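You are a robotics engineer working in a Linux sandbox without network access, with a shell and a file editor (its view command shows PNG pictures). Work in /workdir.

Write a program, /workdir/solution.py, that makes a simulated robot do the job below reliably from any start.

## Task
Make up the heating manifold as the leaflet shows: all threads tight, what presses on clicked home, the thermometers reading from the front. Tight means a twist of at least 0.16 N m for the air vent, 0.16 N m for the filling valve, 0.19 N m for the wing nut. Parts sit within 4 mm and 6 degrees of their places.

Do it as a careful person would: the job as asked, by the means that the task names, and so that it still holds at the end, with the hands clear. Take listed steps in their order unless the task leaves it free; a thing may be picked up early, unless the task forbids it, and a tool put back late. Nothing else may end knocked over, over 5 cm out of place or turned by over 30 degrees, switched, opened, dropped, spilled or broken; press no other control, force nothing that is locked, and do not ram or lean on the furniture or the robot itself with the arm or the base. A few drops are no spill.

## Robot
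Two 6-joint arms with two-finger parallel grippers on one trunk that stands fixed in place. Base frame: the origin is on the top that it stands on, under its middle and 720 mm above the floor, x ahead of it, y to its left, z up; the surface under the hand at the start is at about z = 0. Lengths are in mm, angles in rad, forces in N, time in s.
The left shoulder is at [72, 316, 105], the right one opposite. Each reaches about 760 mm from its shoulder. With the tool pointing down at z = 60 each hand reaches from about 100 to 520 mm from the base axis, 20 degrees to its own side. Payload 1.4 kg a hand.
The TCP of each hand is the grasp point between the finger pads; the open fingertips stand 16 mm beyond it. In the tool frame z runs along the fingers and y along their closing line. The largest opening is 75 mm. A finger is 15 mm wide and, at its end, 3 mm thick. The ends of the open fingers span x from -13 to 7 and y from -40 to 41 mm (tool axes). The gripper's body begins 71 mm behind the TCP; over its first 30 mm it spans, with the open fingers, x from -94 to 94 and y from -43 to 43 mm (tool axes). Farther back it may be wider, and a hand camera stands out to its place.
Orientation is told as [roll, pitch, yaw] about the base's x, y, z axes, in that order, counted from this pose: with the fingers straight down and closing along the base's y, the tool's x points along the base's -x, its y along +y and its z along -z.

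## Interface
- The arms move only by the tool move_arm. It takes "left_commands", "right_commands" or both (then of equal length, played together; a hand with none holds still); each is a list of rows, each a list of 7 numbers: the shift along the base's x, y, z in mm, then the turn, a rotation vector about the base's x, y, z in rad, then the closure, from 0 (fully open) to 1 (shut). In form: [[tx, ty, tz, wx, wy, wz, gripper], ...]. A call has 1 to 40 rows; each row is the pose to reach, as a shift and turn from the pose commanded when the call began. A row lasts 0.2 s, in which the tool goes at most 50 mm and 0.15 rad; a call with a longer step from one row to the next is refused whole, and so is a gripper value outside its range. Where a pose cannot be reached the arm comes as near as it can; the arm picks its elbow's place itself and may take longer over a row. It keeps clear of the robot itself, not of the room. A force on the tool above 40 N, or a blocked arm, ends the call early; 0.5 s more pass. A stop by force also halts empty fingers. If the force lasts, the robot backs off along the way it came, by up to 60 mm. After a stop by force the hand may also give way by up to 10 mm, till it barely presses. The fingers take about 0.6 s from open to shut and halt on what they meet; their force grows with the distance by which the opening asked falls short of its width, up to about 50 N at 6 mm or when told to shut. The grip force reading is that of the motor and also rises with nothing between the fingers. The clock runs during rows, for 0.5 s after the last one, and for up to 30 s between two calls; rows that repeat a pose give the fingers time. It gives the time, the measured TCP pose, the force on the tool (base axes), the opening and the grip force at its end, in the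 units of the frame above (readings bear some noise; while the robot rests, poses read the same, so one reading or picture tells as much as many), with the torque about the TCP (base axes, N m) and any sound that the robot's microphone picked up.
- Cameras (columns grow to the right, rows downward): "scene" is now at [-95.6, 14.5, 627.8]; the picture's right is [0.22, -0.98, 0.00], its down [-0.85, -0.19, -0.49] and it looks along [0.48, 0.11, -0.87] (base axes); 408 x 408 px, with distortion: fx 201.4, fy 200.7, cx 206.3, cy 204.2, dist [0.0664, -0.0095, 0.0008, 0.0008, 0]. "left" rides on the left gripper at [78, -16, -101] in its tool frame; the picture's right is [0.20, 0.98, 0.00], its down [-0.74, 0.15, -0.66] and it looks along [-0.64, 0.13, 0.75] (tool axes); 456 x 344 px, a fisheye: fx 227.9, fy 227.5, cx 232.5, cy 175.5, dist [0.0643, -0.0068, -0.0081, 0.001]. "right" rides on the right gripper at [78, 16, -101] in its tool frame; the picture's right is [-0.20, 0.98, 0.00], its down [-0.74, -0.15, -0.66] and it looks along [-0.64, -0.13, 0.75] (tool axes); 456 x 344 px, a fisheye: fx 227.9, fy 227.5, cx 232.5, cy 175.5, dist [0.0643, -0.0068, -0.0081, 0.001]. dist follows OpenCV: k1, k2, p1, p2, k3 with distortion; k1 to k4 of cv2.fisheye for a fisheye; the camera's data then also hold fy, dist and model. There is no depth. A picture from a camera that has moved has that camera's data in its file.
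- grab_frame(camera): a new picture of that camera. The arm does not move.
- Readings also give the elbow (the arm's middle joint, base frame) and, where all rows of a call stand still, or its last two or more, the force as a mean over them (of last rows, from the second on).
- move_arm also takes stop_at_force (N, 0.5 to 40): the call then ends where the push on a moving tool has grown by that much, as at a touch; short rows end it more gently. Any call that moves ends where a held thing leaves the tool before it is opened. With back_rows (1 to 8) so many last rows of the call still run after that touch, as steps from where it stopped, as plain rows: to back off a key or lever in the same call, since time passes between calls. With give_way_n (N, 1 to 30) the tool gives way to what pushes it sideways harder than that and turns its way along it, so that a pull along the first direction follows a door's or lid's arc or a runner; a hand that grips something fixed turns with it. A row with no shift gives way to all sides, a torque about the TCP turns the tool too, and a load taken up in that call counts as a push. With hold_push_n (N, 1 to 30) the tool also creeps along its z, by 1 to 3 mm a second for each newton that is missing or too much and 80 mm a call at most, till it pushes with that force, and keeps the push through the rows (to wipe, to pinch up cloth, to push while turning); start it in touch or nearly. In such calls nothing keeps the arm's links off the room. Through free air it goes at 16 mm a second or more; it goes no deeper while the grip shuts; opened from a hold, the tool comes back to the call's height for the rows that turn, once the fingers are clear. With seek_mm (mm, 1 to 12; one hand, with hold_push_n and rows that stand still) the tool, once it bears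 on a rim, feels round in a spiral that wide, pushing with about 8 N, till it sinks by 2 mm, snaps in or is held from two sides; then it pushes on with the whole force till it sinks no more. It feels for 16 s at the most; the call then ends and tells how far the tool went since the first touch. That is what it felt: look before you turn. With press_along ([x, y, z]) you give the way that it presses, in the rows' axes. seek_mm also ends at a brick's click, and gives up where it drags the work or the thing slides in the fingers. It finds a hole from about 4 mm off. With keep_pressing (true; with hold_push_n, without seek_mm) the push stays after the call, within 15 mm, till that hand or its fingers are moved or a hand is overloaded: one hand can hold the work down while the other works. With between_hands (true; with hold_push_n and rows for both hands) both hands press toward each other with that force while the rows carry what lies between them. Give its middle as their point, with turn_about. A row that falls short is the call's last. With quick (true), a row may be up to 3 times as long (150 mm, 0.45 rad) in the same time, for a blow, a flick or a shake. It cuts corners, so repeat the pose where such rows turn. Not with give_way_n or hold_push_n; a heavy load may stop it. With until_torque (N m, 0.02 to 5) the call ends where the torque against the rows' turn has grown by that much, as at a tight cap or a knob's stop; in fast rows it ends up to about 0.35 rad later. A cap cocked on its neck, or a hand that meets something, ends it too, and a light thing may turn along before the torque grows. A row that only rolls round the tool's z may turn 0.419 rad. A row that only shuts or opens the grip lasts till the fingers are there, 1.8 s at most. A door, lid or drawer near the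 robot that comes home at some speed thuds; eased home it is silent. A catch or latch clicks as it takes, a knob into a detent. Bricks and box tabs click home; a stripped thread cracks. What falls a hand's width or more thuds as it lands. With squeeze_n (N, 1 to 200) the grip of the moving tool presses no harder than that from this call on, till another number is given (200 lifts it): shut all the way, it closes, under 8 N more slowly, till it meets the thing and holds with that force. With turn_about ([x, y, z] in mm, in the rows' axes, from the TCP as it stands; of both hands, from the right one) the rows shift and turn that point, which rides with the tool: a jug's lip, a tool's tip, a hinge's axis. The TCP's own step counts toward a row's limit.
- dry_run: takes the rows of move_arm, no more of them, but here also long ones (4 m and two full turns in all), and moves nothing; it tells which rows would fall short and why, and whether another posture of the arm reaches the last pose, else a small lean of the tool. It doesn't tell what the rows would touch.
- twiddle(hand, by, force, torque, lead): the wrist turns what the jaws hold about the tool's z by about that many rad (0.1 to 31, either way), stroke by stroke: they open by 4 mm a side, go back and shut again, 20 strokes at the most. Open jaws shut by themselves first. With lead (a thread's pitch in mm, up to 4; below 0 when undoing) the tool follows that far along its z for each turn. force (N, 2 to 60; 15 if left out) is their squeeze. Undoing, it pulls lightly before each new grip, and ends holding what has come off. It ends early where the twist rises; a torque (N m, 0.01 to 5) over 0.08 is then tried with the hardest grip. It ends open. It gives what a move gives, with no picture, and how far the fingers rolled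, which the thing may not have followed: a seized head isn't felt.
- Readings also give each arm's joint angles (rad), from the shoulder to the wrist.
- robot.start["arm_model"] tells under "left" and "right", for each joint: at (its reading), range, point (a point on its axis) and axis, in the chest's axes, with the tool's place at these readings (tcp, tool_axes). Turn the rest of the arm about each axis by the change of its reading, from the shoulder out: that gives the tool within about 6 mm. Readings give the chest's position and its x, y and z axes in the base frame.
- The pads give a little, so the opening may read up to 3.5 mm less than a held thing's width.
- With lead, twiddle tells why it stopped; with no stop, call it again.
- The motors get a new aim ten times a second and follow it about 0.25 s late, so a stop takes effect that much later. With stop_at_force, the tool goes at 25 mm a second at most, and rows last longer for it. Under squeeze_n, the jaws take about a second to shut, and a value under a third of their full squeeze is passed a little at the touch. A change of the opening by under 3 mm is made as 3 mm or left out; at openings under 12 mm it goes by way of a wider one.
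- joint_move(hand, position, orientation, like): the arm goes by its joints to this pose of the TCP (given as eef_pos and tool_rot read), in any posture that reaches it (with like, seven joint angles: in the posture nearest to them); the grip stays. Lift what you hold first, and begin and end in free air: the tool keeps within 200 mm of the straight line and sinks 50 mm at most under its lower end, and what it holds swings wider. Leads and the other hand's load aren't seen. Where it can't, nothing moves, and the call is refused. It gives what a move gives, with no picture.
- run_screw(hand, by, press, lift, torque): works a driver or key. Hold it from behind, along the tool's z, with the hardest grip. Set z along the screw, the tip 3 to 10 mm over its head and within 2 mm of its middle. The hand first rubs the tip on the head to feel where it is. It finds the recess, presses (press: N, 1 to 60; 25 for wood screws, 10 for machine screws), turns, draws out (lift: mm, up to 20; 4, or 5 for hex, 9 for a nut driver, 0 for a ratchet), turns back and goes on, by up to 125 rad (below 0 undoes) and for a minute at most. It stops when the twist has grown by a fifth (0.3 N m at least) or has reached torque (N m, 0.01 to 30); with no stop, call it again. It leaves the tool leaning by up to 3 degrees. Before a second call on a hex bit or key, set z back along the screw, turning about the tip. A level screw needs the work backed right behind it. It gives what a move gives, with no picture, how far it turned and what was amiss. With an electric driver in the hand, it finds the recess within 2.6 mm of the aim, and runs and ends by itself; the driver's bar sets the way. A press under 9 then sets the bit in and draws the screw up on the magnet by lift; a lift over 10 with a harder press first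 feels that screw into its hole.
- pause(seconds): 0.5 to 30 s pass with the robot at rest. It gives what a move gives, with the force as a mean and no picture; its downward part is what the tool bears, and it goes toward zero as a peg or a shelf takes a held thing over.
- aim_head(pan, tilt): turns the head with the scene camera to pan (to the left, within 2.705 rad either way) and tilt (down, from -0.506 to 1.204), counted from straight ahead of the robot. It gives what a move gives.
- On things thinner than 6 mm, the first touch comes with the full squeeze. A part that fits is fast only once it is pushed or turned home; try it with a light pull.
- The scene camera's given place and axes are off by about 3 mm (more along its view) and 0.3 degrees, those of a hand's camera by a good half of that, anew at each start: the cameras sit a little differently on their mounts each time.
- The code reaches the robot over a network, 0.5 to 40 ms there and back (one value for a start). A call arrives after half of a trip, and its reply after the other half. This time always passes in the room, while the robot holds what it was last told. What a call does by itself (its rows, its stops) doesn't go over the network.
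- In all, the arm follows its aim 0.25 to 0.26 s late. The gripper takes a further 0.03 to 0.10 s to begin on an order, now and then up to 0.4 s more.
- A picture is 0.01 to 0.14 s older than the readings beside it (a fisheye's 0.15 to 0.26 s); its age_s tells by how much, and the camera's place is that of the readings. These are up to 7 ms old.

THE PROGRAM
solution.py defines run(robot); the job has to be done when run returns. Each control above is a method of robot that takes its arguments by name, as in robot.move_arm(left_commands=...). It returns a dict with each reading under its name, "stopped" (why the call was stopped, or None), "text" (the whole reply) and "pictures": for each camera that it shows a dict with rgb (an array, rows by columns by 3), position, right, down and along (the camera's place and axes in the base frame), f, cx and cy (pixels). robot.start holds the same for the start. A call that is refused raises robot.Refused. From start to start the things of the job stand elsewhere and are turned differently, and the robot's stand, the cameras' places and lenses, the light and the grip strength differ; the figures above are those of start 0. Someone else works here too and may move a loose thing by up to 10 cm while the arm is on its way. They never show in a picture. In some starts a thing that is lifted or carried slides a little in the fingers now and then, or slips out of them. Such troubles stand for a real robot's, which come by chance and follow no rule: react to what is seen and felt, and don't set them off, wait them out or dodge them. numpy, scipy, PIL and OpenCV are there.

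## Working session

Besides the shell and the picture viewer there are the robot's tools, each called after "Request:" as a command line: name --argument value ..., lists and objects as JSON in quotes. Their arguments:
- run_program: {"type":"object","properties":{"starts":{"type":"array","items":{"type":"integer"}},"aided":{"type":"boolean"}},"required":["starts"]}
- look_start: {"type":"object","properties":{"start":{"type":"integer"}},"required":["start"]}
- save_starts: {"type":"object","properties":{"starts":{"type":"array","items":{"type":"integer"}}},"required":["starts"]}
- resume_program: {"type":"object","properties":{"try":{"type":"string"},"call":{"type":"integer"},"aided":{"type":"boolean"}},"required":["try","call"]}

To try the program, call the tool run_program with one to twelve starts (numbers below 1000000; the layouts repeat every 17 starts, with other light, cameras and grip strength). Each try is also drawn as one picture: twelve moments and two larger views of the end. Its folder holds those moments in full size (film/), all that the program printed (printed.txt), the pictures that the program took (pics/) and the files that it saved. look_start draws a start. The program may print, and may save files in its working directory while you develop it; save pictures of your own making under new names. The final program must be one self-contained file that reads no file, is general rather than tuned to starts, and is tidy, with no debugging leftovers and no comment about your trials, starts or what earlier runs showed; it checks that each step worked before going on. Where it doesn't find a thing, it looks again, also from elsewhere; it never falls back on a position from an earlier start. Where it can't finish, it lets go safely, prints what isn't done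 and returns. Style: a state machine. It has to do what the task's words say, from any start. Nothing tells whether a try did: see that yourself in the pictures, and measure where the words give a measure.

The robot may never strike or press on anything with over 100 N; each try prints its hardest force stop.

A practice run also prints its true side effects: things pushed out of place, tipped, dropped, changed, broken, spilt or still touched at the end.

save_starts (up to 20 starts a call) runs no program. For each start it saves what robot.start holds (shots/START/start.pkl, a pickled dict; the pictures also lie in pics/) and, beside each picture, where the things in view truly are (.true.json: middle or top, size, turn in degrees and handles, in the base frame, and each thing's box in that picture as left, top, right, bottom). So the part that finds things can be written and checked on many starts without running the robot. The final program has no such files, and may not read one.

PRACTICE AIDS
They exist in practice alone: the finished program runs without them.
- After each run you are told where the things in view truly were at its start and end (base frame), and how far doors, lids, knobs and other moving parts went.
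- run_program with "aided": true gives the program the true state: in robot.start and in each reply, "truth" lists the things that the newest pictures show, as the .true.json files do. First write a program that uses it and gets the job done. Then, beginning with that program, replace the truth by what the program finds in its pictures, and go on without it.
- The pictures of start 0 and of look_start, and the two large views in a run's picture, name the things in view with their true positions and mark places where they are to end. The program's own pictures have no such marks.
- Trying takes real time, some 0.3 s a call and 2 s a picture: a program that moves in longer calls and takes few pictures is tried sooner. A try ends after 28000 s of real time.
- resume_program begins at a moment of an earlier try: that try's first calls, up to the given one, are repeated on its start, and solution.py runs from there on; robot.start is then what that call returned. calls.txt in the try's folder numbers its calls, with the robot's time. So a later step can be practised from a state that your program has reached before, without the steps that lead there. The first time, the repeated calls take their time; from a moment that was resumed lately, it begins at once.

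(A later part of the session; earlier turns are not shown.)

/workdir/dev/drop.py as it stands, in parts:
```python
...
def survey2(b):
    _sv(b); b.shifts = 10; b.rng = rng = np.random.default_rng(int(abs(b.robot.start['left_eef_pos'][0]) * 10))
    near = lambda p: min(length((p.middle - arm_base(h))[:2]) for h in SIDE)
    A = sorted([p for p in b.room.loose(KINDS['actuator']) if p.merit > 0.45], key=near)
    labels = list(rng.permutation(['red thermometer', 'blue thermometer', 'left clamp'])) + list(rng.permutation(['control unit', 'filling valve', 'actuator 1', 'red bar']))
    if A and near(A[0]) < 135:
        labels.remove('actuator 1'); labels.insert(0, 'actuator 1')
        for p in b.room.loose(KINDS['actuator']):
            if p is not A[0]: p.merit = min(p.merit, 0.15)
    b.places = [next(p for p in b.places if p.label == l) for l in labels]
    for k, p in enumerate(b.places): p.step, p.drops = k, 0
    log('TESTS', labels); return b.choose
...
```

```bash
cd /workdir && for s in 53 65; do echo "=== $s"; grep -E "TESTS|DROP|LOST|forms|HELD PROPER|PLAN|TROUBLE|EXCEPTION" runs/021_start$s/log.txt | sed 's/np.float64//g; s/array//g; s/thermometer/th/g' | cut -c1-170; done
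```

```text
=== 53
 266 153 TESTS [np.str_('left clamp'), np.str_('red th'), np.str_('blue th'), np.str_('red bar'), np.str_('filling valve'), np.str_('control unit'), np.str_('actuator 1')
 266 153 PLAN left clamp [500 -422 8.53] merit 0.97 right cost 0.37715605 final True tilt 0.393
 315 167 TROUBLE the right arm was stopped (stopped in row 7 (right hand): the held thing left the tool; the commanded pose is now the measured one)
 319 171    LOST clamp [499 -423 0] [('clamp', ([ 241., -526.,    9.]), (0.84)), ('clamp', ([ 499., -422.,    9.]), (0.92)), ('clamp', ([ 642., -281.,    9.]), (0.19)), (
 319 171 PLAN left clamp [499 -422 8.53] merit 0.915 right cost 5.1018925 final False tilt 0.131
 324 175    forms [('clamp', (0.94), (0.9))]
 333 181 HELD PROPER clamp drops 0
 334 183 TROUBLE the right arm was stopped (stopped in row 4 (right hand): the held thing left the tool; the commanded pose is now the measured one)
 338 187    LOST clamp [496 -426 0] [('clamp', ([ 241., -526.,    9.]), (0.84)), ('clamp on its back', ([ 468., -420.,    9.]), (0.68)), ('clamp', ([ 502., -409.,    9.])
 338 187 PLAN left clamp [241 -526 8.53] merit 0.841 right cost 0.37715605 final True tilt 0.393
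 354 198 HELD PROPER clamp drops 1
 356 201 DROP clamp real tilt 0.025 at [229 -501 124]
 362 206    LOST clamp [226 -501 0] [('clamp on its back', ([ 468., -420.,    9.]), 0.15), ('clamp on its side', ([ 670., -274.,   10.]), 0.15), ('clamp', ([ 226., -495.,
 362 206 PLAN left clamp [226 -495 8.53] merit 0.792 right cost 4.9100842 final False tilt 0
 370 210    forms [('clamp', (0.93), (0.2))]
 381 217 TROUBLE the fingers did not close on the clamp as they should
 381 217 PLAN left clamp [228 -495 8.72] merit 0.928 right cost 4.93724 final False tilt 0.119
 392 222    forms [('clamp', (0.0), (0.2))]
 392 222    forms [('clamp', (0.77), (1.6)), ('clamp on its back', (0.85), (7.2)), ('clamp on its side', (0.42), (0.0))]
 392 222 TROUBLE the clamp lies otherwise than thought
 392 222 PLAN left clamp [200 -452 10.1] merit 0.928 right cost 0.37939045 final True tilt 0.394
 395 226    forms [('clamp', (0.96), (0.6)), ('clamp on its back', (0.79), (0.8))]
 407 233 HELD PROPER clamp drops 2
 422 244    forms [('clamp', (0.91), (1.6)), ('clamp on its back', (0.72), (4.4))]
 422 244 PLAN red th [479 153 13.1] merit 0.923 left cost 0.2279793 final True tilt 0.131
 445 258 HELD PROPER red th drops 0
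 453 261 DROP red th forced tilt 1.18 at [254 418 91.5]
 459 266    LOST red th [246 424 0] [('red th on its face', ([326., 364.,  13.]), (0.69))]
 459 277 PLAN red th [326 364 13.1] merit 0.692 left cost 1.9371035 final False tilt 0.654
 464 281    forms [('red th on its face', (0.85), (2.7))]
 494 299    LOST red th on its face [255 425 0] []
 494 299 NO PLAN red th []
 498 309 PLAN red th [261 420 20.1] merit 0.476 left cost 6.8796697 final False tilt 0.131
 507 313    forms [('red th on edge', (0.87), (2.2))]
 537 332    LOST red th on edge [305 400 0] [('red th on edge', ([307., 409.,  20.]), (0.71))]
 537 332 PLAN red th [307 409 20.1] merit 0.71 left cost 3.6910248 final False tilt 0.654
 547 337    forms [('red th on edge', (0.65), (0.4))]
 558 345 TROUBLE there is no room to set the red th on edge down
 571 355    LOST red th on edge [308 408 0] [('red th on edge', ([311., 402.,  20.]), (0.48))]
 571 355 PLAN red th [311 402 20.1] merit 0.484 left cost 3.6918273 final False tilt 0.654
 574 359    forms [('red th on edge', (0.61), (1.4))]
 584 366 TROUBLE there is no room to set the red th on edge down
 608 379    LOST red th on edge [205 425 0] [('red th on edge', ([198., 424.,  20.]), (0.49))]
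 608 389 PLAN red th [198 424 20.1] merit 0.486 left cost 3.6503108 final False tilt 0.654
 611 393    forms [('red th on edge', (0.6), (1.6))]
 644 413    LOST red th on edge [305 400 0] []
 644 413 NO PLAN red th []
 649 417 PLAN red th [306 397 13.1] merit 0.843 left cost 0.22726333 final True tilt 0.131
 652 421    forms [('red th', (0.98), (2.0))]
 652 421 TROUBLE the red th lies otherwise than thought
 652 421 PLAN red th [304 399 15.1] merit 0.982 left cost 0.22836414 final True tilt 0.128
 655 425    forms [('red th', (0.88), (3.4)), ('red th on its face', (0.35), (1.6))]
 666 432 HELD PROPER red th drops 1
 671 435 DROP red th real tilt 0.028 at [306 400 128]
 677 440    LOST red th [307 396 0] [('red th on its face', ([332., 442.,  13.]), (0.73))]
 677 440 PLAN red th [332 442 13.1] merit 0.731 left cost 1.9387133 final False tilt 0.654
 681 444    forms [('red th on its face', (0.83), (2.7))]
 710 462    LOST red th on its face [480 400 0] []
 710 462 NO PLAN red th []
 714 472 PLAN red th [479 398 20.1] merit 0.522 left cost 7.055277 final False tilt 0
 725 477    forms [('red th on edge', (0.87), (0.4))]
 758 497    LOST red th on edge [305 400 0] [('red th on edge', ([304., 396.,  20.]), (0.73))]
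 758 497 PLAN red th [304 396 20.1] merit 0.733 left cost 3.691782 final False tilt 0.654
 768 502    forms [('red th on edge', (0.67), (1.1))]
 778 509 TROUBLE there is no room to set the red th on edge down
 802 522    LOST red th on edge [205 425 0] [('red th on edge', ([199., 417.,  20.]), (0.57))]
 802 532 PLAN red th [199 417 20.1] merit 0.566 left cost 3.6501698 final False tilt 0.654
 805 536    forms [('red th on edge', (0.59), (1.0))]
 835 555    LOST red th on edge [305 400 0] []
 835 555 NO PLAN red th []
 840 560 PLAN red th [305 395 13.1] merit 0.734 left cost 0.22720924 final True tilt 0.131
 842 564    forms [('red th', (0.95), (2.0)), ('red th on its face', (0.38), (1.5))]
 852 571 HELD PROPER red th drops 2
 866 582    forms [('red th', (0.99), (1.9)), ('red th on its face', (0.35), (1.4))]
 866 582 PLAN blue th [406 294 13] merit 0.766 left cost 0.22944704 final True tilt 0.131
 882 593 HELD PROPER blue th drops 0
 894 597 DROP blue th forced tilt 1.18 at [132 102 90.9]
 900 602    LOST blue th [123 105 0] [('blue th on edge', ([98., 52., 20.]), (0.43))]
 900 692 PLAN blue th [98.3 51.7 20.1] merit 0.43 right cost 8.025224 final False tilt 0.393
 918 699    forms [('blue th on edge', (0.79), (0.7))]
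 918 699 TROUBLE the blue th on edge lies otherwise than thought
 918 779 PLAN blue th [102 63.5 19.4] merit 0.794 right cost 7.0015783 final False tilt 0.002
 925 783    forms [('blue th on edge', (0.78), (1.3))]
 950 799    LOST blue th on edge [130 100 0] [('blue th on edge', ([129.,  91.,  20.]), (0.63))]
 950 826 PLAN blue th [129 90.8 20.1] merit 0.631 left cost 3.7012472 final False tilt 0.654
 967 833    forms [('blue th on edge', (0.61), (0.6))]
 970 834 TROUBLE the left arm was stopped (stopped in row 10 (left hand): the force on the tool passed its limit at 44 N (the readings are from after the stop) (hand on t
 975 864 PLAN blue th [129 87.9 20.7] merit 0.631 left cost 3.6982625 final False tilt 0.651
 978 868    forms [('blue th on edge', (0.62), (1.2))]
 978 868 TROUBLE the blue th on edge lies otherwise than thought
 978 916 PLAN blue th [120 91.8 21.4] merit 0.631 right cost 7.6498594 final False tilt 0.006
 996 923    forms [('blue th on edge', (0.82), (0.3))]
 996 923 TROUBLE the blue th on edge lies otherwise than thought
 996 951 PLAN blue th [124 93.9 19.8] merit 0.819 left cost 3.6960769 final False tilt 0.653
1013 958    forms [('blue th on edge', (0.58), (0.3))]
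1016 959 TROUBLE the left arm was stopped (stopped in row 10 (left hand): the force on the tool passed its limit at 46 N (the readings are from after the stop) (hand on t
1021 990 PLAN blue th [129 87.1 19.8] merit 0.819 left cost 3.6977854 final False tilt 0.651
1024 994    forms [('blue th on edge', (0.6), (1.1))]
1061 1014    LOST blue th on edge [130 100 0] []
1061 1014 NO PLAN blue th []
1068 1023 PLAN blue th [133 99.4 13.1] merit 0.577 left cost 0.22921228 final True tilt 0.131
1071 1027    forms [('blue th', (0.85), (1.0))]
1071 1027 TROUBLE the blue th lies otherwise than thought
1071 1028 PLAN blue th [132 98.4 14] merit 0.846 left cost 0.22889164 final True tilt 0.13
1079 1032    forms [('blue th', (0.86), (1.7))]
1089 1039 HELD PROPER blue th drops 1
1098 1043 DROP blue th real tilt 0.037 at [205 426 127]
1104 1048    LOST blue th [205 423 0] [('blue th on edge', ([257., 491.,  20.]), (0.69))]
1104 1072 PLAN blue th [257 491 20.1] merit 0.692 left cost 8.149491 final False tilt 0
1109 1076    forms [('blue th on edge', (0.85), (0.5))]
1135 1094    LOST blue th on edge [205 425 0] [('blue th on edge', ([206., 425.,  20.]), (0.67))]
1135 1102 PLAN blue th [206 425 20.1] merit 0.673 left cost 3.665163 final False tilt 0.654
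1147 1107    forms [('blue th on edge', (0.56), (0.4))]
1147 1107 TROUBLE the blue th on edge lies otherwise than thought
1147 1132 PLAN blue th [200 431 20.5] merit 0.673 left cost 8.022188 final False tilt 0.002
1154 1136    forms [('blue th on edge', (0.52), (0.5))]
1154 1136 TROUBLE the blue th on edge lies otherwise than thought
1154 1144 PLAN blue th [205 425 20.6] merit 0.673 left cost 3.6664448 final False tilt 0.656
1159 1148    forms [('blue th on edge', (0.54), (0.4))]
1159 1148 TROUBLE the blue th on edge lies otherwise than thought
1159 1173 PLAN blue th [200 432 20.5] merit 0.673 left cost 8.023423 final False tilt 0.002
1166 1177    forms [('blue th on edge', (0.51), (0.9))]
1166 1177 TROUBLE the blue th on edge lies otherwise than thought
1166 1185 PLAN blue th [206 424 21] merit 0.673 left cost 3.6657069 final False tilt 0.655
1172 1189    forms [('blue th on edge', (0.57), (0.7))]
1172 1189 TROUBLE the blue th on edge lies otherwise than thought
1172 1215 PLAN blue th [200 432 20.8] merit 0.673 left cost 8.023432 final False tilt 0.002
1178 1219    forms [('blue th on edge', (0.47), (0.5))]
1178 1219 TROUBLE the blue th on edge lies otherwise than thought
1178 1227 PLAN blue th [205 425 20.6] merit 0.673 left cost 3.6667383 final False tilt 0.656
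1184 1231    forms [('blue th on edge', (0.54), (0.4))]
1184 1231 TROUBLE the blue th on edge lies otherwise than thought
1184 1256 PLAN blue th [200 432 20.5] merit 0.673 left cost 8.023494 final False tilt 0.002
1191 1260    forms [('blue th on edge', (0.46), (0.6))]
1191 1260 TROUBLE the blue th on edge lies otherwise than thought
1191 1268 PLAN blue th [205 425 20.7] merit 0.673 left cost 3.666575 final False tilt 0.656
1196 1272    forms [('blue th on edge', (0.54), (0.7))]
1196 1272 TROUBLE the blue th on edge lies otherwise than thought
1196 1298 PLAN blue th [200 432 20.8] merit 0.673 left cost 8.023644 final False tilt 0.002
1203 1302    forms [('blue th on edge', (0.47), (0.6))]
1203 1302 TROUBLE the blue th on edge lies otherwise than thought
1203 1310 PLAN blue th [205 425 20.7] merit 0.673 left cost 3.6662865 final False tilt 0.656
1209 1314    forms [('blue th on edge', (0.58), (1.0))]
1244 1340    LOST blue th on edge [130 100 0] []
1244 1340 NO PLAN blue th []
1252 1345 PLAN blue th [132 100 13.1] merit 0.478 left cost 0.22921306 final True tilt 0.131
1259 1349    forms [('blue th', (0.84), (1.0))]
1259 1349 TROUBLE the blue th lies otherwise than thought
1259 1351 PLAN red bar [223 174 25.9] merit 0.637 right cost 0.55803245 final True tilt 0.393
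1280 1363 HELD PROPER red bar drops 0
1285 1366 DROP red bar real tilt 0.017 at [254 -23.3 141]
1290 1371    LOST red bar [254 -20.4 0] []
1290 1371 NO PLAN red bar []
1451 1488 NO PLAN red bar []
1624 1606 NO PLAN red bar []
=== 65
 258 145 TESTS [np.str_('left clamp'), np.str_('blue th'), np.str_('red th'), np.str_('control unit'), np.str_('red bar'), np.str_('actuator 1'), np.str_('filling valve')
 258 145 PLAN left clamp [435 -307 8.53] merit 0.958 right cost 0.5700086 final True tilt 0.393
 306 158 HELD PROPER clamp drops 0
 311 161 DROP clamp forced tilt 1.13 at [381 -325 87.1]
 316 166    LOST clamp [379 -314 0] [('clamp', ([ 668., -346.,    9.]), 0.15), ('clamp', ([ 357., -356.,    9.]), (0.41)), ('clamp on its back', ([ 383., -372.,    9.]), 
 316 217 PLAN left clamp [357 -356 8.53] merit 0.414 right cost 7.153632 final False tilt 0
 327 221    forms [('clamp', (0.0), (0.2))]
 327 221    forms [('clamp', (0.0), (0.2))]
 327 221 TROUBLE the clamp is not where it was
 327 287 PLAN left clamp [382 -372 8.1] merit 0.843 right cost 8.538003 final False tilt 0.003
 335 291    forms [('clamp', (0.68), (4.5)), ('clamp on its back', (0.85), (0.5))]
 360 308    LOST clamp on its back [480 -400 0] [('clamp', ([ 668., -344.,    9.]), (0.61)), ('clamp on its back', ([ 480., -391.,    9.]), (0.51)), ('clamp on its back',
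 360 349 PLAN left clamp [480 -391 8.53] merit 0.51 right cost 3.442257 final False tilt 0.524
 369 353    forms [('clamp', (0.79), (2.1)), ('clamp on its back', (0.85), (1.9))]
 399 371    LOST clamp on its back [476 -436 0] [('clamp', ([ 668., -344.,    9.]), (0.61)), ('clamp on its back', ([ 684., -332.,    9.]), (0.3))]
 399 371 NO PLAN left clamp [([ 667.951, -344.475,    8.525]), ([ 684.171, -331.799,    8.525])]
 406 375 PLAN left clamp [453 -397 8.53] merit 0.793 right cost 4.842153 final False tilt 0
 412 379    forms [('clamp', (0.96), (0.7)), ('clamp on its back', (0.56), (0.1))]
 422 386 HELD PROPER clamp drops 1
 425 389 DROP clamp real tilt 0.016 at [328 -326 122]
 431 394    LOST clamp [327 -327 0] [('clamp', ([ 666., -344.,    9.]), 0.15), ('clamp on its back', ([ 689., -298.,    9.]), 0.15), ('clamp on its back', ([ 476., -436.,
 431 459 PLAN left clamp [326 -325 8.53] merit 0.867 right cost 4.7840405 final False tilt 0
 442 463    forms [('clamp', (0.94), (0.8))]
 453 471 HELD PROPER clamp drops 2
 468 481    forms [('clamp', (0.93), (0.1)), ('clamp on its back', (0.63), (8.5))]
 468 481 PLAN blue th [413 266 13.1] merit 0.796 left cost 0.23136294 final True tilt 0.131
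 485 493 HELD PROPER blue th drops 0
 493 496 DROP blue th forced tilt 1.19 at [230 399 93.7]
 499 501    LOST blue th [220 406 0] [('blue th on its face', ([310., 349.,  13.]), (0.48))]
 499 512 PLAN blue th [310 349 13.1] merit 0.479 left cost 1.934659 final False tilt 0.654
 504 516    forms [('blue th', (0.39), (5.8)), ('blue th on its face', (0.76), (2.2))]
 532 534    LOST blue th on its face [380 425 0] []
 532 534 NO PLAN blue th []
 538 538 PLAN blue th [388 420 20.1] merit 0.443 left cost 3.6789055 final False tilt 0.654
 544 542    forms [('blue th on edge', (0.51), (0.0))]
 544 542 TROUBLE the blue th on edge lies otherwise than thought
 544 546 PLAN blue th [384 428 20.1] merit 0.506 left cost 7.0577664 final False tilt 0.001
 551 550    forms [('blue th on edge', (0.83), (0.6))]
 577 568    LOST blue th on edge [330 400 0] [('blue th on edge', ([330., 402.,  20.]), (0.69))]
 577 568 PLAN blue th [330 402 20.1] merit 0.691 left cost 3.6784022 final False tilt 0.654
 587 573    forms [('blue th on edge', (0.61), (0.3))]
 587 573 TROUBLE the blue th on edge lies otherwise than thought
 587 577 PLAN blue th [324 410 20.4] merit 0.691 left cost 6.9750476 final False tilt 0.002
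 594 581    forms [('blue th on edge', (0.5), (0.9))]
 594 581 TROUBLE the blue th on edge lies otherwise than thought
 594 581 PLAN blue th [330 403 21] merit 0.691 left cost 3.6794648 final False tilt 0.655
 600 585    forms [('blue th on edge', (0.56), (0.6))]
 610 592 TROUBLE there is no room to set the blue th on edge down
 624 602    LOST blue th on edge [329 401 0] [('blue th on edge', ([337., 402.,  20.]), (0.49))]
 624 602 PLAN blue th [337 402 20.1] merit 0.492 left cost 3.6784997 final False tilt 0.654
 627 606    forms [('blue th on edge', (0.61), (0.5))]
 636 613 TROUBLE there is no room to set the blue th on edge down
 650 623    LOST blue th on edge [336 404 0] [('blue th on edge', ([334., 401.,  20.]), (0.55))]
 650 623 PLAN blue th [334 401 20.1] merit 0.551 left cost 3.6786442 final False tilt 0.654
 653 627    forms [('blue th on edge', (0.58), (0.0))]
 679 643    LOST blue th on edge [330 400 0] []
 679 643 NO PLAN blue th []
 685 647 PLAN blue th [331 403 13.1] merit 0.469 left cost 0.23121569 final True tilt 0.131
 690 651    forms [('blue th', (0.88), (1.3)), ('blue th on its face', (0.37), (2.6))]
 702 658 HELD PROPER blue th drops 1
 704 661 DROP blue th real tilt 0.039 at [229 399 130]
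 710 666    LOST blue th [227 398 0] []
 710 666 NO PLAN blue th []
 718 674 PLAN blue th [344 442 20.7] merit 0.538 left cost 0.66116273 final False tilt 0.393
 723 678    forms [('blue th', (0.43), (2.2)), ('blue th leaning', (0.85), (1.9))]
 748 695    LOST blue th leaning [330 400 0] [('blue th', ([327., 394.,  13.]), (0.81))]
 748 695 PLAN blue th [327 394 13.1] merit 0.811 left cost 0.23115432 final True tilt 0.131
 753 699    forms [('blue th', (0.83), (1.7)), ('blue th on its face', (0.38), (3.2))]
 753 699 TROUBLE the blue th lies otherwise than thought
 753 699 PLAN blue th [328 394 14.8] merit 0.832 left cost 0.22949663 final True tilt 0.124
 756 703    forms [('blue th', (0.87), (1.8))]
 766 710 HELD PROPER blue th drops 2
 777 720    forms [('blue th', (0.88), (1.5))]
 777 720 PLAN red th [415 192 14.5] merit 0.939 left cost 0.23273951 final True tilt 0.136
 794 732 HELD PROPER red th drops 0
 803 736 DROP red th forced tilt 1.49 at [230 400 95]
 810 741    LOST red th [221 401 0] [('red th on its face', ([195., 406.,  13.]), (0.6))]
 810 797 PLAN red th [195 406 13.1] merit 0.604 left cost 1.9365458 final False tilt 0.654
 817 801    forms [('red th on its face', (0.94), (1.6))]
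 850 819    LOST red th on its face [155 125 0] []
 850 819 NO PLAN red th []
 859 854 PLAN red th [158 135 20.1] merit 0.649 right cost 6.859263 final False tilt 0
 878 862    forms [('red th on edge', (0.88), (0.2))]
 905 880    LOST red th on edge [155 125 0] [('red th on edge', ([151., 123.,  20.]), (0.71))]
 905 938 PLAN red th [151 123 20.1] merit 0.712 right cost 6.9856553 final False tilt 0
 912 942    forms [('red th on edge', (0.85), (0.2))]
 934 958    LOST red th on edge [155 100 0] [('red th on edge', ([156., 100.,  20.]), (0.67))]
 934 982 PLAN red th [156 99.7 20.1] merit 0.672 right cost 5.421604 final False tilt 0.916
 940 986    forms [('red th on edge', (0.75), (1.4))]
 967 1003    LOST red th on edge [480 -425 0] [('red th', ([ 477., -427.,   13.]), (0.62))]
 967 1003 NO PLAN red th [([ 477.208, -426.911,   13.05 ])]
 973 1007 NO PLAN red th [([ 474.823, -427.909,   13.05 ])]
 976 1011 NO PLAN red th [([ 475.017, -429.094,   13.05 ])]
 979 1015 NO PLAN red th [([ 474.698, -428.871,   13.05 ])]
 990 1023 NO PLAN red th [([ 474.067, -426.298,   13.05 ])]
 994 1027 NO PLAN red th [([ 476.27 , -428.035,   13.05 ])]
 996 1031 NO PLAN red th [([ 476.383, -427.87 ,   13.05 ])]
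1003 1035 NO PLAN red th [([ 475.395, -429.118,   13.05 ])]
1006 1039 NO PLAN red th [([ 474.488, -429.207,   13.05 ])]
1009 1043 PLAN control unit [481 420 18] merit 0.971 left cost 6.800932 final True tilt 0.654
1026 1056 HELD PROPER control unit drops 0
1040 1060 DROP control unit forced tilt 1.12 at [255 -300 95.3]
1045 1065    LOST control unit [257 -293 0] [('control unit on its back', ([ 264., -333.,   16.]), (0.43))]
1045 1069 PLAN control unit [264 -333 16.5] merit 0.431 right cost 1.5992248 final False tilt 0.393
1060 1076    forms [('control unit', (0.51), (6.4)), ('control unit on its back', (0.62), (4.5)), ('control unit on its side', (0.44), (0.2))]
1072 1083 TROUBLE there is no room to set the control unit on its back down
1091 1094    LOST control unit on its back [255 -250 0] [('control unit', ([ 254., -248.,   16.]), (0.9))]
1091 1094 PLAN control unit [254 -248 16.5] merit 0.903 right cost 2.4503472 final True tilt 0.524
1102 1099    forms [('control unit', (0.88), (1.9)), ('control unit on its back', (0.55), (0.6))]
1114 1106 HELD PROPER control unit drops 1
1130 1116    forms [('control unit', (0.65), (1.5))]
1130 1116 PLAN red bar [244 111 27.1] merit 0.711 right cost 0.5562892 final True tilt 0.391
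1145 1127 HELD PROPER red bar drops 0
1149 1130 DROP red bar real tilt 0.026 at [232 124 145]
1154 1135    LOST red bar [232 124 0] []
1154 1135 NO PLAN red bar []
1340 1257 NO PLAN red bar []
1520 1378 NO PLAN red bar []
1696 1502 PLAN red bar [-6.15 -150 25.9] merit 0.12 left cost 13.009102 final False tilt 0.654
1714 1510 TROUBLE the red bar is not where it was
1714 1510 NO PLAN red bar []
```

```bash
cd /workdir && ls runs | tr '\n' ' '; echo; for d in runs/01[0-9]_* runs/020_*; do n=$(grep -c "left the tool" $d/log.txt 2>/dev/null); echo "$d $n $(grep -A6 'left the tool' $d/log.txt 2>/dev/null | grep LOST | awk '{print $4,$5}' | tr '\n' ';') | $(grep -h 'not done' $d/printed.txt | cut -c1-100)"; done
```

```text
002_start4 003_start0 004_start0 005_start0 005_start2 005_start3 006_start0 006_start3 007_start0 007_start3 008_start0 009_start0 009_start1 009_start4 010_start0 010_start11 010_start4 011_start10 011_start3 012_start0 012_start2 012_start5 012_start6 013_start1 013_start2 013_start4 013_start6 014_start0 014_start2 014_start4 014_start6 015_start0 015_start1 015_start2 015_start3 015_start4 015_start5 015_start6 015_start7 015_start8 016_start0 016_start1 016_start2 016_start3 016_start5 016_start7 017_start0 017_start1 017_start2 017_start3 017_start7 018_start12 018_start13 018_start14 018_start15 018_start16 018_start17 018_start19 018_start21 018_start23 018_start24 018_start28 018_start9 019_start34 019_start35 019_start36 019_start37 019_start38 019_start39 019_start41 019_start42 019_start43 019_start44 019_start46 019_start48 020_start52 020_start53 020_start54 020_start56 020_start57 020_start60 020_start61 020_start62 020_start63 020_start64 020_start65 020_start66 021_start53 021_start56 021_start57 021_start60 021_start62 021_start65 
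runs/010_start0 0  | 
runs/010_start11 0  | 
runs/010_start4 0  | 
runs/011_start10 0  | 
runs/011_start3 0  | 
runs/012_start0 0  | 
runs/012_start2 0  | 
runs/012_start5 0  | 
runs/012_start6 0  | 
runs/013_start1 0  | 
runs/013_start2 0  | 
runs/013_start4 0  | 
runs/013_start6 0  | 
runs/014_start0 0  | 
runs/014_start2 0  | 
runs/014_start4 0  | 
runs/014_start6 0  | 
runs/015_start0 0  | 
runs/015_start1 0  | 
runs/015_start2 0  | 
runs/015_start3 0  | 
runs/015_start4 0  | 
runs/015_start5 0  | 
runs/015_start6 0  | 
runs/015_start7 0  | 
runs/015_start8 0  | 
runs/016_start0 2  | not done: red bar, right clamp, left clamp, right wing nut, left wing nut, flow meter 1, flow meter 
runs/016_start1 2  | not done: control unit, right clamp, left clamp, right wing nut, left wing nut, flow meter 3, flow m
runs/016_start2 0  | not done: control unit, blue bar, right clamp, left clamp, right wing nut, left wing nut, flow meter
runs/016_start3 2  | not done: right wing nut, left wing nut, flow meter 1, flow meter 2, flow meter 3, flow meter 4, act
runs/016_start5 0  | not done: control unit, right clamp, left clamp, right wing nut, left wing nut, actuator 2, actuator
runs/016_start7 0  | not done: control unit, right clamp, left clamp, right wing nut, left wing nut, flow meter 1, flow m
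runs/017_start0 2  | not done: left wing nut, flow meter 1, flow meter 2, flow meter 3, flow meter 4, actuator 1, actuato
runs/017_start1 0  | not done: control unit, right clamp, left clamp, right wing nut, left wing nut, red thermometer, blu
runs/017_start2 0  | not done: control unit, right clamp, left clamp, right wing nut, left wing nut, flow meter 1, flow m
runs/017_start3 0  | not done: flow meter 1, flow meter 2, flow meter 3, flow meter 4, actuator 1, actuator 2, actuator 3
runs/017_start7 0  | not done: control unit, red bar, right clamp, left clamp, right wing nut, left wing nut, flow meter 
runs/018_start12 0  | 
runs/018_start13 2  | not done: left wing nut
runs/018_start14 0  | 
runs/018_start15 4  | not done: left clamp, air vent
runs/018_start16 0  | 
runs/018_start17 0  | 
runs/018_start19 0  | 
runs/018_start21 0  | 
runs/018_start23 2  | not done: filling valve
runs/018_start24 0  | 
runs/018_start28 0  | not done: filling valve
runs/018_start9 0  | 
runs/019_start34 0  | 
runs/019_start35 8 wing nut;actuator [328;actuator [242; | not done: left wing nut
runs/019_start36 12 control unit;wing nut;wing nut;actuator [276;actuator [486;actuator [338; | not done: blue thermometer, air vent
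runs/019_start37 0  | not done: left wing nut
runs/019_start38 2 actuator [238; | 
runs/019_start39 2 air vent; | not done: right clamp, right wing nut, red thermometer, air vent
runs/019_start41 2 wing nut; | 
runs/019_start42 0  | 
runs/019_start43 6 wing nut;wing nut;air vent; | not done: left wing nut
runs/019_start44 2 wing nut; | not done: red bar, left wing nut, flow meter 1, flow meter 2, flow meter 3, flow meter 4, actuator 1
runs/019_start46 4  | not done: left clamp, left wing nut
runs/019_start48 4  | not done: right clamp, right wing nut, left wing nut
runs/020_start52 0  | not done: actuator 4
runs/020_start53 4 clamp [494;clamp [506; | not done: air vent
runs/020_start54 2 wing nut; | 
runs/020_start56 0  | not done: actuator 4
runs/020_start57 2 blue thermometer; | not done: actuator 4, blue thermometer
runs/020_start60 2 wing nut; | not done: air vent
runs/020_start61 2  | 
runs/020_start62 2 clamp [521; | not done: actuator 4
runs/020_start63 8 clamp [522;wing nut;actuator [316;filling valve; | 
runs/020_start64 0  | 
runs/020_start65 2 wing nut; | not done: actuator 4
runs/020_start66 6 flow meter;actuator [354;actuator [410; | 
```

```bash
cd /workdir && cat src/l_job.py src/i_bench.py
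```

```text
# --------------------------------------------------------------------------------------------- the job

MOST_TRIES, MOST_SETBACKS, MOST_TIME = 20, 150, 11000


class Job(Joining):
    """The state machine. Each state is a method that gives the next one; any Trouble leads to recover.

    survey -> clear -> choose -> pick -> offer -> fasten -> check -> choose ... -> finish
    A part that is in the way, or can't be fitted as it lies, goes by set_down; a missing one is sought in search.
    """

    def __init__(self, robot):
        super().__init__(robot)
        self.places = leaflet_places()
        self.place = self.move = self.trouble = None
        self.setbacks, self.in_a_row, self.shifts, self.searched = 0, 0, 0, set()

    def run(self, state=None):
        state = state or self.survey
        while state is not None:
            try:
                log('STATE', state.__name__)
                state = state()
            except (Trouble, self.robot.Refused) as trouble:
                say('trouble:', trouble)
                log('TROUBLE', trouble)
                self.trouble, self.setbacks, self.in_a_row = trouble, self.setbacks + 1, self.in_a_row + 1
                state = self.recover if self.setbacks < MOST_SETBACKS and self.in_a_row < 8 else self.finish

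    def survey(self):
        self.take_stock()
        return self.clear

    def clear(self):
        """Moves parts away from where the bars will overhang the plate."""
        room = self.room
        for part in room.loose() * (not room.mounted()):
            margin = 8 if part.kind.proper.weight > 1 else 32
            if part.merit > 0.2 and self.shifts < 10 and room.from_bars(apply(part.pose, part.kind.hull)).min() < margin:
                self.place = next(place for place in self.places if place.kind is part.kind.proper)
                self.move, self.shifts = self.planner.plan(part, self.place.pose(room.plate), 1), self.shifts + 1
                log('CLEAR', part.kind.name, part.middle, self.move and self.move.cost)
                if self.move is not None:
                    return self.pick
        return self.choose

    def choose(self):
        """Takes up the leaflet's next step and plans the next move for it."""
        room = self.room
        place = next((place for place in self.places if not place.done and place.tries < MOST_TRIES), None)
        if place is None or max(arm.reply['t'] for arm in self.arms) > MOST_TIME or any(
                not other.done and other.step < place.step and other.kind.joint == 'lay' for other in self.places):
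            return self.finish
        if place is not self.place:
            self.planner.barred = []
        self.place, self.in_a_row = place, 0
        place.tries += 1
        parts = [place.part] if place.part else sorted(room.loose(place.kind), key=lambda part: -part.merit)
        parts = [part for part in parts if part.merit > 0.2] or parts[:place.kind in self.searched]
        self.move = self.turning_move(place.part) if place.part and place.kind.joint == 'screw' else None
        for part in sorted(parts, key=lambda part: length(part.middle - room.plate.pose[:3, 3]) - 400 * min(part.merit, 0.5)):
            if self.move is not None and (part.place or self.move.cost < REGRASP_COST + 2):
                break
            move = self.planner.plan(part, place.pose(room.plate))
            if move is not None and (self.move is None or move.cost < self.move.cost) and not (part.place and move.stops is not None):
                self.move = move
        if self.move is not None:
            m = self.move  # dev
            log('PLAN', place.label, m.part.middle, 'merit', m.part.merit, m.arm.hand, 'cost', m.cost, 'final', m.stops is None, 'tilt', angle_between((m.part.pose @ m.part.kind.grasps[m.number])[:3, 2], -EZ))
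            return self.pick
        log('NO PLAN', place.label, [part.middle for part in parts])
        self.planner.barred = []
        self.places.sort(key=lambda other: (other.step, other is place))
        for part in parts:
            if part.place is None:
                self.forget(part, part.middle)
        return self.search

    def search(self):
        self.look_for(self.place.kind, self.trail)
        self.searched.add(self.place.kind)
        self.place.tries += 2 * (not self.room.loose(self.place.kind))
        return self.choose

    def pick(self):
        arm, part = self.move.arm, self.move.part
        self.take_hold(self.move)
        self.in_a_row = 0
        if part.place is not None:
            arm.heard = ''
            self.sight_seat(arm, self.place)
            return self.fasten
        arm.rise(HOVER)
        self.measure_hold(arm, arm.look())
        return self.offer if self.move.stops is None else self.set_down

    def set_down(self):
        self.lay_down(self.move.arm, self.move.stops)
        return self.clear

    def offer(self):
        self.put_on(self.move.arm, self.place)
        self.place.part, self.move.part.place = self.move.part, self.place
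        return self.fasten

    def fasten(self):
        arm, place = self.move.arm, self.place
        if place.kind.joint == 'press':
            self.press_home(arm, place)
        place.fast = place.kind.joint != 'screw' or self.screw_home(arm, place)
        self.let_go(arm, self.left_at(arm))
        return self.check

    def left_at(self, arm):
        """Where the load stands on its place."""
        place = self.place
        turn = heading((inverse(place.seen) @ arm.tool() @ arm.held)[:3, 0]) * (place.kind.joint == 'screw')
        height = np.clip(self.above(arm, place), 0, place.kind.lodged) * (not place.fast)
        return shift(z=height) @ place.pose(self.room.plate) @ place.turn @ spin(EZ, turn)

    def check(self):
        """Looks at the part that has just been left on the manifold, and decides whether the step is done."""
        place, part = self.place, self.place.part
        seat = place.pose(self.room.plate) @ place.turn
        T = self.measure_seated(part, self.move.arm.look())
        if T is not None and place.kind.joint == 'lay':
            place.fast = length(T[:3, 3]) < 4.5 and length(difference(T, np.eye(4))[3:]) < 0.1
        elif T is not None:
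            place.fast &= length(T[:2, 3]) < 8 and angle_between(T[:3, 2], EZ) < 0.2
        if place.fast:
            place.done = True
            if T is not None and not place.kind.round:
                part.pose = seat @ shift(*T[:2, 3] * ('bar' in place.label)) @ spin(EZ, heading(T[:3, 0]))
            say('done:', place.label)
            log('DONE', place.label)
        elif T is not None:
            part.pose = seat @ T
            if place.kind.joint == 'lay' or T[2, 3] > place.kind.lodged + 2 and not place.threaded:
                part.place = place.part = None
        elif not place.threaded:
            self.forget(part, part.middle)
        return self.choose

    def recover(self):
        """Frees the arms after a setback, and goes on from what the hand then holds."""
        if isinstance(self.trouble, (Barred, Unseen)) and self.move is not None:
            self.planner.barred.append((self.move.arm, self.move.arm.q))
        for arm in self.arms:
            part, place, empty = arm.load, self.place, isinstance(self.trouble, Slipped) or arm.width < 3
            if part is not None and place.seen is not None and self.move.stops is None:
                dropped_on = empty and length(self.offset(arm, place)[:2]) < 12
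                entered = part.place is not None and self.above(arm, place) < place.kind.lodged + 2
                if dropped_on or entered or place.threaded:
                    place.part, part.place, place.fast = part, place, arm.snapped()
                    part.pose, arm.load = self.left_at(arm), None
                else:
                    part.place = place.part = None
            if arm.load is None and place and place.part and arm is self.move.arm and not place.done:
                arm.back_off(HOVER, max(arm.opening, place.kind.widths[0] + 16))
                return self.check
            if arm.load is not None and empty:
                self.lose(arm)
            elif arm.adrift:
                arm.back_off(30, 0 if arm.load else max(arm.opening, arm.width + 16))
        if not self.calibrated:
            return self.survey
        if isinstance(self.trouble, Unseen):
            self.find_manifold()
        if self.move is None or self.move.arm.load is None:
            if isinstance(self.trouble, NoWay):
                self.place.tries -= 0.75
            return self.clear
        if self.move.stops is None and self.in_a_row < 2 and not isinstance(self.trouble, NoWay):
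            return self.offer
        self.move.stops = self.refuges(self.move.part)
        return self.set_down

    def refuges(self, part):
        """Poses on the bench in which the load may be left; a round one is to lie as it did when it was taken up."""
        T = part.settled(part.middle + EZ)
        rests = [shift(*-T[:2, 3]) @ T] if part.kind.round else part.kind.rests[:2]
        stops = np.concatenate(self.planner.stations(part, rests)[0])
        if self.in_a_row > 3:
            self.planner.barred = []
        return np.r_[stops, T[None]] if self.room.from_bars(T[:3, 3]) > 40 else stops

    def finish(self):
        """Takes the hands clear, with nothing in them, and says what is not done."""
        for arm in self.arms:
            try:
                if arm.load is not None and arm.load.place is None:
                    self.lay_down(arm, self.refuges(arm.load))
                elif arm.load is not None or arm.adrift:
                    arm.load = None
                    arm.back_off(HOVER, arm.width + 16)
                self.park(arm)
            except (Trouble, self.robot.Refused) as trouble:
                say('trouble:', trouble)
        undone = [place.label for place in self.places if not place.done]
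        say('not done: ' + ', '.join(undone) if undone else 'the manifold is made up')


def run(robot):
    Job(robot).run()


# ------------------------------------------------------------------------------------ looking about

BARS, CONVINCING = ('red bar', 'blue bar'), 0.45


class Bench:
    """Getting to know the bench: where the plate, the leaflet and the parts are, and how the arms' readings err."""

    def __init__(self, robot):
        self.robot = robot
        self.arms = [Arm(robot, hand) for hand in SIDE]
        self.room = Room(self.arms)
        self.planner, self.calibration = Planner(self.room), Calibration(self.arms)
        self.plate = Shape(plate_solids(), 4)
        self.sample, self.calibrated, self.surveyed, self.trail = {}, False, False, -500 * EX

    def travel(self, arm, goal, opening=None, beyond=()):
        """Takes the arm to a posture by a clear path."""
        for other in self.arms:
            if other is not arm and np.abs(other.q - PARKED).max() > 0.2:
                self.park(other)
        self.come_free(arm)
        width = max(arm.opening if opening is None else opening, arm.width * bool(arm.load))
        path = self.planner.route(arm, goal, width, beyond)
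        if path is None:
            raise NoWay(f'the {arm.hand} arm has no clear way')
        arm.follow(path, opening, halt=2)
        arm.anchor()

    def come_free(self, arm):
        """Lifts the hand out from between things."""
        if arm.adrift:
            arm.anchor()
        for _ in range(2):
            if self.room.clearance(arm, arm.q[None], arm.width, load=load_points(arm))[0] < 2 and arm.tool()[2, 3] < 200:
                arm.rise(22)

    def hover(self, arm, T, height, opening=None):
        """Takes the tool to this height over T; a place that can't be come at is barred from further plans."""
        q = arm.joints(T)
        try:
            self.travel(arm, arm.raised(q, [height])[0], opening, [q])
        except Trouble:
            self.planner.barred.append((arm, q))
            raise

    def park(self, arm):
        self.come_free(arm)
        path = self.planner.route(arm, PARKED, arm.width)
        arm.follow(path or self.way_up(arm) + [PARKED], rest=0, halt=2)

    @staticmethod
    def way_up(arm):
        """A way straight up and back from wherever the arm is, to above everything."""
        path = list(column(arm, arm.tool(), [40, 90]))
        return path + [np.r_[path[-1][0], PARKED[1:5], path[-1][5]]]

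    def clear_the_view(self):
        for arm in self.arms:
            arm.anchor()
            arm.follow(self.way_up(arm) + [PARKED], OPEN, rest=0)

    def head_sweep(self, pan, bodies):
        self.robot.aim_head(pan=pan, tilt=1.0)
        self.robot.pause(seconds=0.5)
        return Sweep(Picture(self.robot.grab_frame(camera='scene')['pictures']['scene']), bodies)

    def find_fixture(self, sweep, shape, key, colour, spread, spans, support=0.7):
        camera, yaws = inverse(sweep.picture.pose), np.arange(-0.4, 0.41, 0.05)
        guesses = sweep.guesses(shape.skin(600), np.eye(4), key, colour, yaws, self.room.on_bench, 8, 4, 30)
        fits = [fit_edges(sweep.picture, shape, camera @ T, information(spread, camera[:3, :3]), spans=spans) for T in guesses]
        fit = max(fits, key=lambda fit: fit.support * fit.count, default=None)
        if fit is None or fit.support < support:
            return None
        T = sweep.picture.pose @ fit.pose
        return Body(shape, shift(*T[:2, 3]) @ spin(EZ, heading(T[:3, 0])))

    def find_fixtures(self):
        """Finds the plate, the leaflet and the bars with the head's camera."""
        room = self.room
        for pan in (0.0, 0.5, -0.5, 0.25, -0.25):
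            sweep = self.head_sweep(pan, room.bodies())
            room.plate = room.plate or self.find_fixture(sweep, self.plate, (-BAR_X, 60, PLATE_TOP), BLUE,
                                                         [15, 15, 2, 0.005, 0.005, 0.1], (5, 3, 2, 1.5))
            room.leaflet = room.leaflet or self.find_fixture(sweep, LEAFLET, (10, 0, 17), WHITE,
                                                             [25, 25, 2, 0.005, 0.02, 0.1], (10, 7, 5, 3, 2))
            if room.plate and room.leaflet:
                sweep.hide(in_camera(sweep.picture, room.bodies()))
                for kind in self.missing(BARS, 0.2):
                    room.add(sweep.parts(kind, room.on_bench, room.bodies(), 2)[:1])
                if not self.missing(BARS, 0.2):
                    return
        if not (room.plate and room.leaflet):
            raise Trouble('the plate or the leaflet is not to be seen')

    def missing(self, names=KINDS, merit=0.35):
        return [KINDS[name] for name in names
                if sum(part.kind.proper.name == name and part.merit > merit for part in self.room.parts) < KINDS[name].count]

    def tour(self, arm, postures):
        """Pictures from these postures, taken in a short round; those that can't be reached are left out."""
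        postures = list(postures)
        while postures:
            k = int(np.argmin([(np.abs(q - arm.q) * (2.5, 2, 2, 1, 1, 1)).max() for q in postures]))
            try:
                self.travel(arm, postures.pop(k), OPEN)
            except Trouble:
                continue
            yield arm.look()

    def free_views(self, arm, postures):
        return self.room.clearance(arm, postures, OPEN) > 18

    def calibrate(self, arm):
        """Looks at the plate from several sides and fits the error of the arm's readings to what is seen."""
        room, pictures, found = self.room, [], 0
        self.sample[arm] = arm.look()
        points = apply(room.plate.pose, [(x, y, PLATE_TOP) for x in (-70, 0, 70) for y in (-110, 0, 110)])
        postures, sight = self.planner.viewpoints(arm, self.sample[arm], points)
        postures = postures[np.argsort(-sight.sum(1))[:160]]
        weights = np.array([2, 2, 2, 1, 1, 0.7])
        for picture in self.tour(arm, spread_out(postures[self.free_views(arm, postures)] * weights, 7) / weights):
            pictures.append(picture)
            found += self.sight_plate(picture, wide=found < 3)
        if found < 3:
            raise Trouble(f'the {arm.hand} camera does not make out the plate')
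        arm.find_mount(pictures)
        self.recalibrate()
        return pictures

    def sight_plate(self, picture, wide):
        """Adds a sighting of the plate to the calibration; wide allows for a camera pose that is still rough."""
        room = self.room
        picture.update()
        T = inverse(picture.pose) @ room.plate.pose
        starts = [spin(axis, 0.06) @ T for axis in (EX, -EX, EY, -EY)] * wide + [T]
        others = picture.hand + in_camera(picture, room.bodies(room.plate)) * (not wide)
        fits = [fit_edges(picture, self.plate, S, information([20] * 3 + [0.1] * 3), others, anchor=T,
                          spans=(20, 14, 10, 6, 4, 2.5, 2)) for S in starts]
        fit = max(fits, key=lambda fit: fit.count)
        if fit.support < 0.7 or fit.count < 120:
            return False
        self.calibration.sightings.append((picture, fit))
        self.recalibrate()
        return True

    def recalibrate(self):
        """Refits the arms' errors to all that they have seen before the work began, and moves the parts to suit."""
        if not self.calibrated:
            self.calibration.landmarks = [(apply(part.rest, part.kind.middle)[2], part.views)
                                          for part in self.room.parts if len(part.views) > 1]
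            self.calibration.solve(self.room.plate.pose)
        for part in self.room.parts:
            if part.picture is not None and part.picture.arm is not None:
                part.picture.update()
                part.pose = part.picture.pose @ part.fit.pose
                part.pose = part.settled(part.picture.pose[:3, 3], self.room.floor(part.middle))

    def cells(self, on_plate=False):
        """A grid of points over the part of the bench on which loose parts may lie, or over the plate."""
        p = np.array([(x, y, 15.0) for x in range(90, 760, 40) for y in range(-700, 701, 40)])
        near = self.room.plate.shape.distance(apply(inverse(self.room.plate.pose), p)) < 12
        return p[self.room.on_bench(p) & (near == on_plate)]

    def scan(self, arm, points, most=9):
        """Pictures of those of the points that are on the arm's side, from as few postures as will do."""
        points = points[points[:, 1] * SIDE[arm.hand] < 30]
        if not len(points):
            return
        postures, sight = self.planner.viewpoints(arm, self.sample[arm], points)
        sight *= self.planner.random.uniform(0.8, 1, (len(sight), 1))
        chosen, seen = [], np.zeros(len(points))
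        while len(chosen) < most:
            gain = np.maximum(sight - seen, 0).sum(1)
            k = int(np.argmax(gain))
            if gain[k] < max(0.3, 0.012 * len(points)):
                break
            if self.free_views(arm, postures[k:k + 1])[0]:
                chosen.append(postures[k])
                seen = np.maximum(seen, np.minimum(1.4 * sight[k], 1))
            sight[k] = 0
        yield from self.tour(arm, chosen)

    def take_in(self, picture, kinds, on_plate=False):
        """Adds the parts of these kinds that the picture shows to what is known.

        Once the arms are calibrated, only what no convincing part accounts for is searched. A part that is lost after the
        survey may have fallen over, and what is seen near its trail gets the benefit of the doubt.
        """
        picture.update()
        room, eye = self.room, picture.pose[:3, 3]
        fixed = [body for body in room.bodies() if not any(body.kind in kind.forms for kind in kinds) or body.place is not None
                 or self.calibrated and body.merit > CONVINCING]
        sweep = Sweep(picture, [body for body in fixed if not (on_plate and body is room.plate)])
        for kind in kinds:
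            found = [part for form in (kind.forms if self.surveyed else [kind])
                     for part in sweep.parts(form, lambda p: room.on_bench(p) & (np.linalg.norm(p - eye, axis=1) < 450), fixed,
                                             kind.count + 1 + 4 * self.calibrated, PLATE_TOP * on_plate)]
            for part in found:
                if self.surveyed and len(kind.forms) > 1:
                    part.upset = True
                    part.merit *= (1 if part.kind is kind else 0.85) / (1 + (room.afloat(part) / 9) ** 2)
                part.merit += 0.2 * ramp(-length((part.middle - self.trail)[:2]), -150, -60) * (part.merit < CONVINCING)
            room.add(found)
            sure = [part for part in found if part.merit > CONVINCING and part in room.parts]
            fixed = fixed + sure
            sweep.hide(in_camera(picture, sure))
        self.recalibrate()

    def take_stock(self):
        """Finds everything on the bench, and looks again for what is missing."""
        kinds, pictures = list(KINDS.values()), []
        self.clear_the_view()
        self.find_fixtures()
        for arm in self.arms:
            for picture in itertools.chain(self.calibrate(arm), self.scan(arm, self.cells())):
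                self.take_in(picture, kinds)
                pictures.append(picture)
        self.calibrated = True
        for picture in pictures:
            self.take_in(picture, self.missing(merit=0.62))
        for arm in 2 * self.arms[::-1]:
            self.room.keep_best()
            log('missing', [kind.name for kind in self.missing()])
            self.seek(arm, self.cells(), self.missing(), lambda: not self.missing())
        self.room.keep_best()
        self.surveyed = True

    def seek(self, arm, points, kinds, enough, on_plate=False):
        """Looks over these points for parts of these kinds, till enough are found."""
        for picture in () if enough() else self.scan(arm, points):
            self.take_in(picture, kinds, on_plate)
            if enough():
                return

    def look_for(self, kind, near):
        """Seeks a loose part: first round the point near, then all over the bench, and last on the plate."""
        def found():
            return any(part.merit > 0.33 for part in self.room.loose(kind))

        cells = self.cells()
        arms = sorted(self.arms, key=lambda arm: length(arm_base(arm.hand) - near))
        for points, on_plate in ((cells[np.linalg.norm(cells - near, axis=1) < 170], False), (cells, False),
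                                 (self.cells(True), True)):
            for arm in arms:
                self.seek(arm, points, [kind], found, on_plate)
        self.room.keep_best()
```

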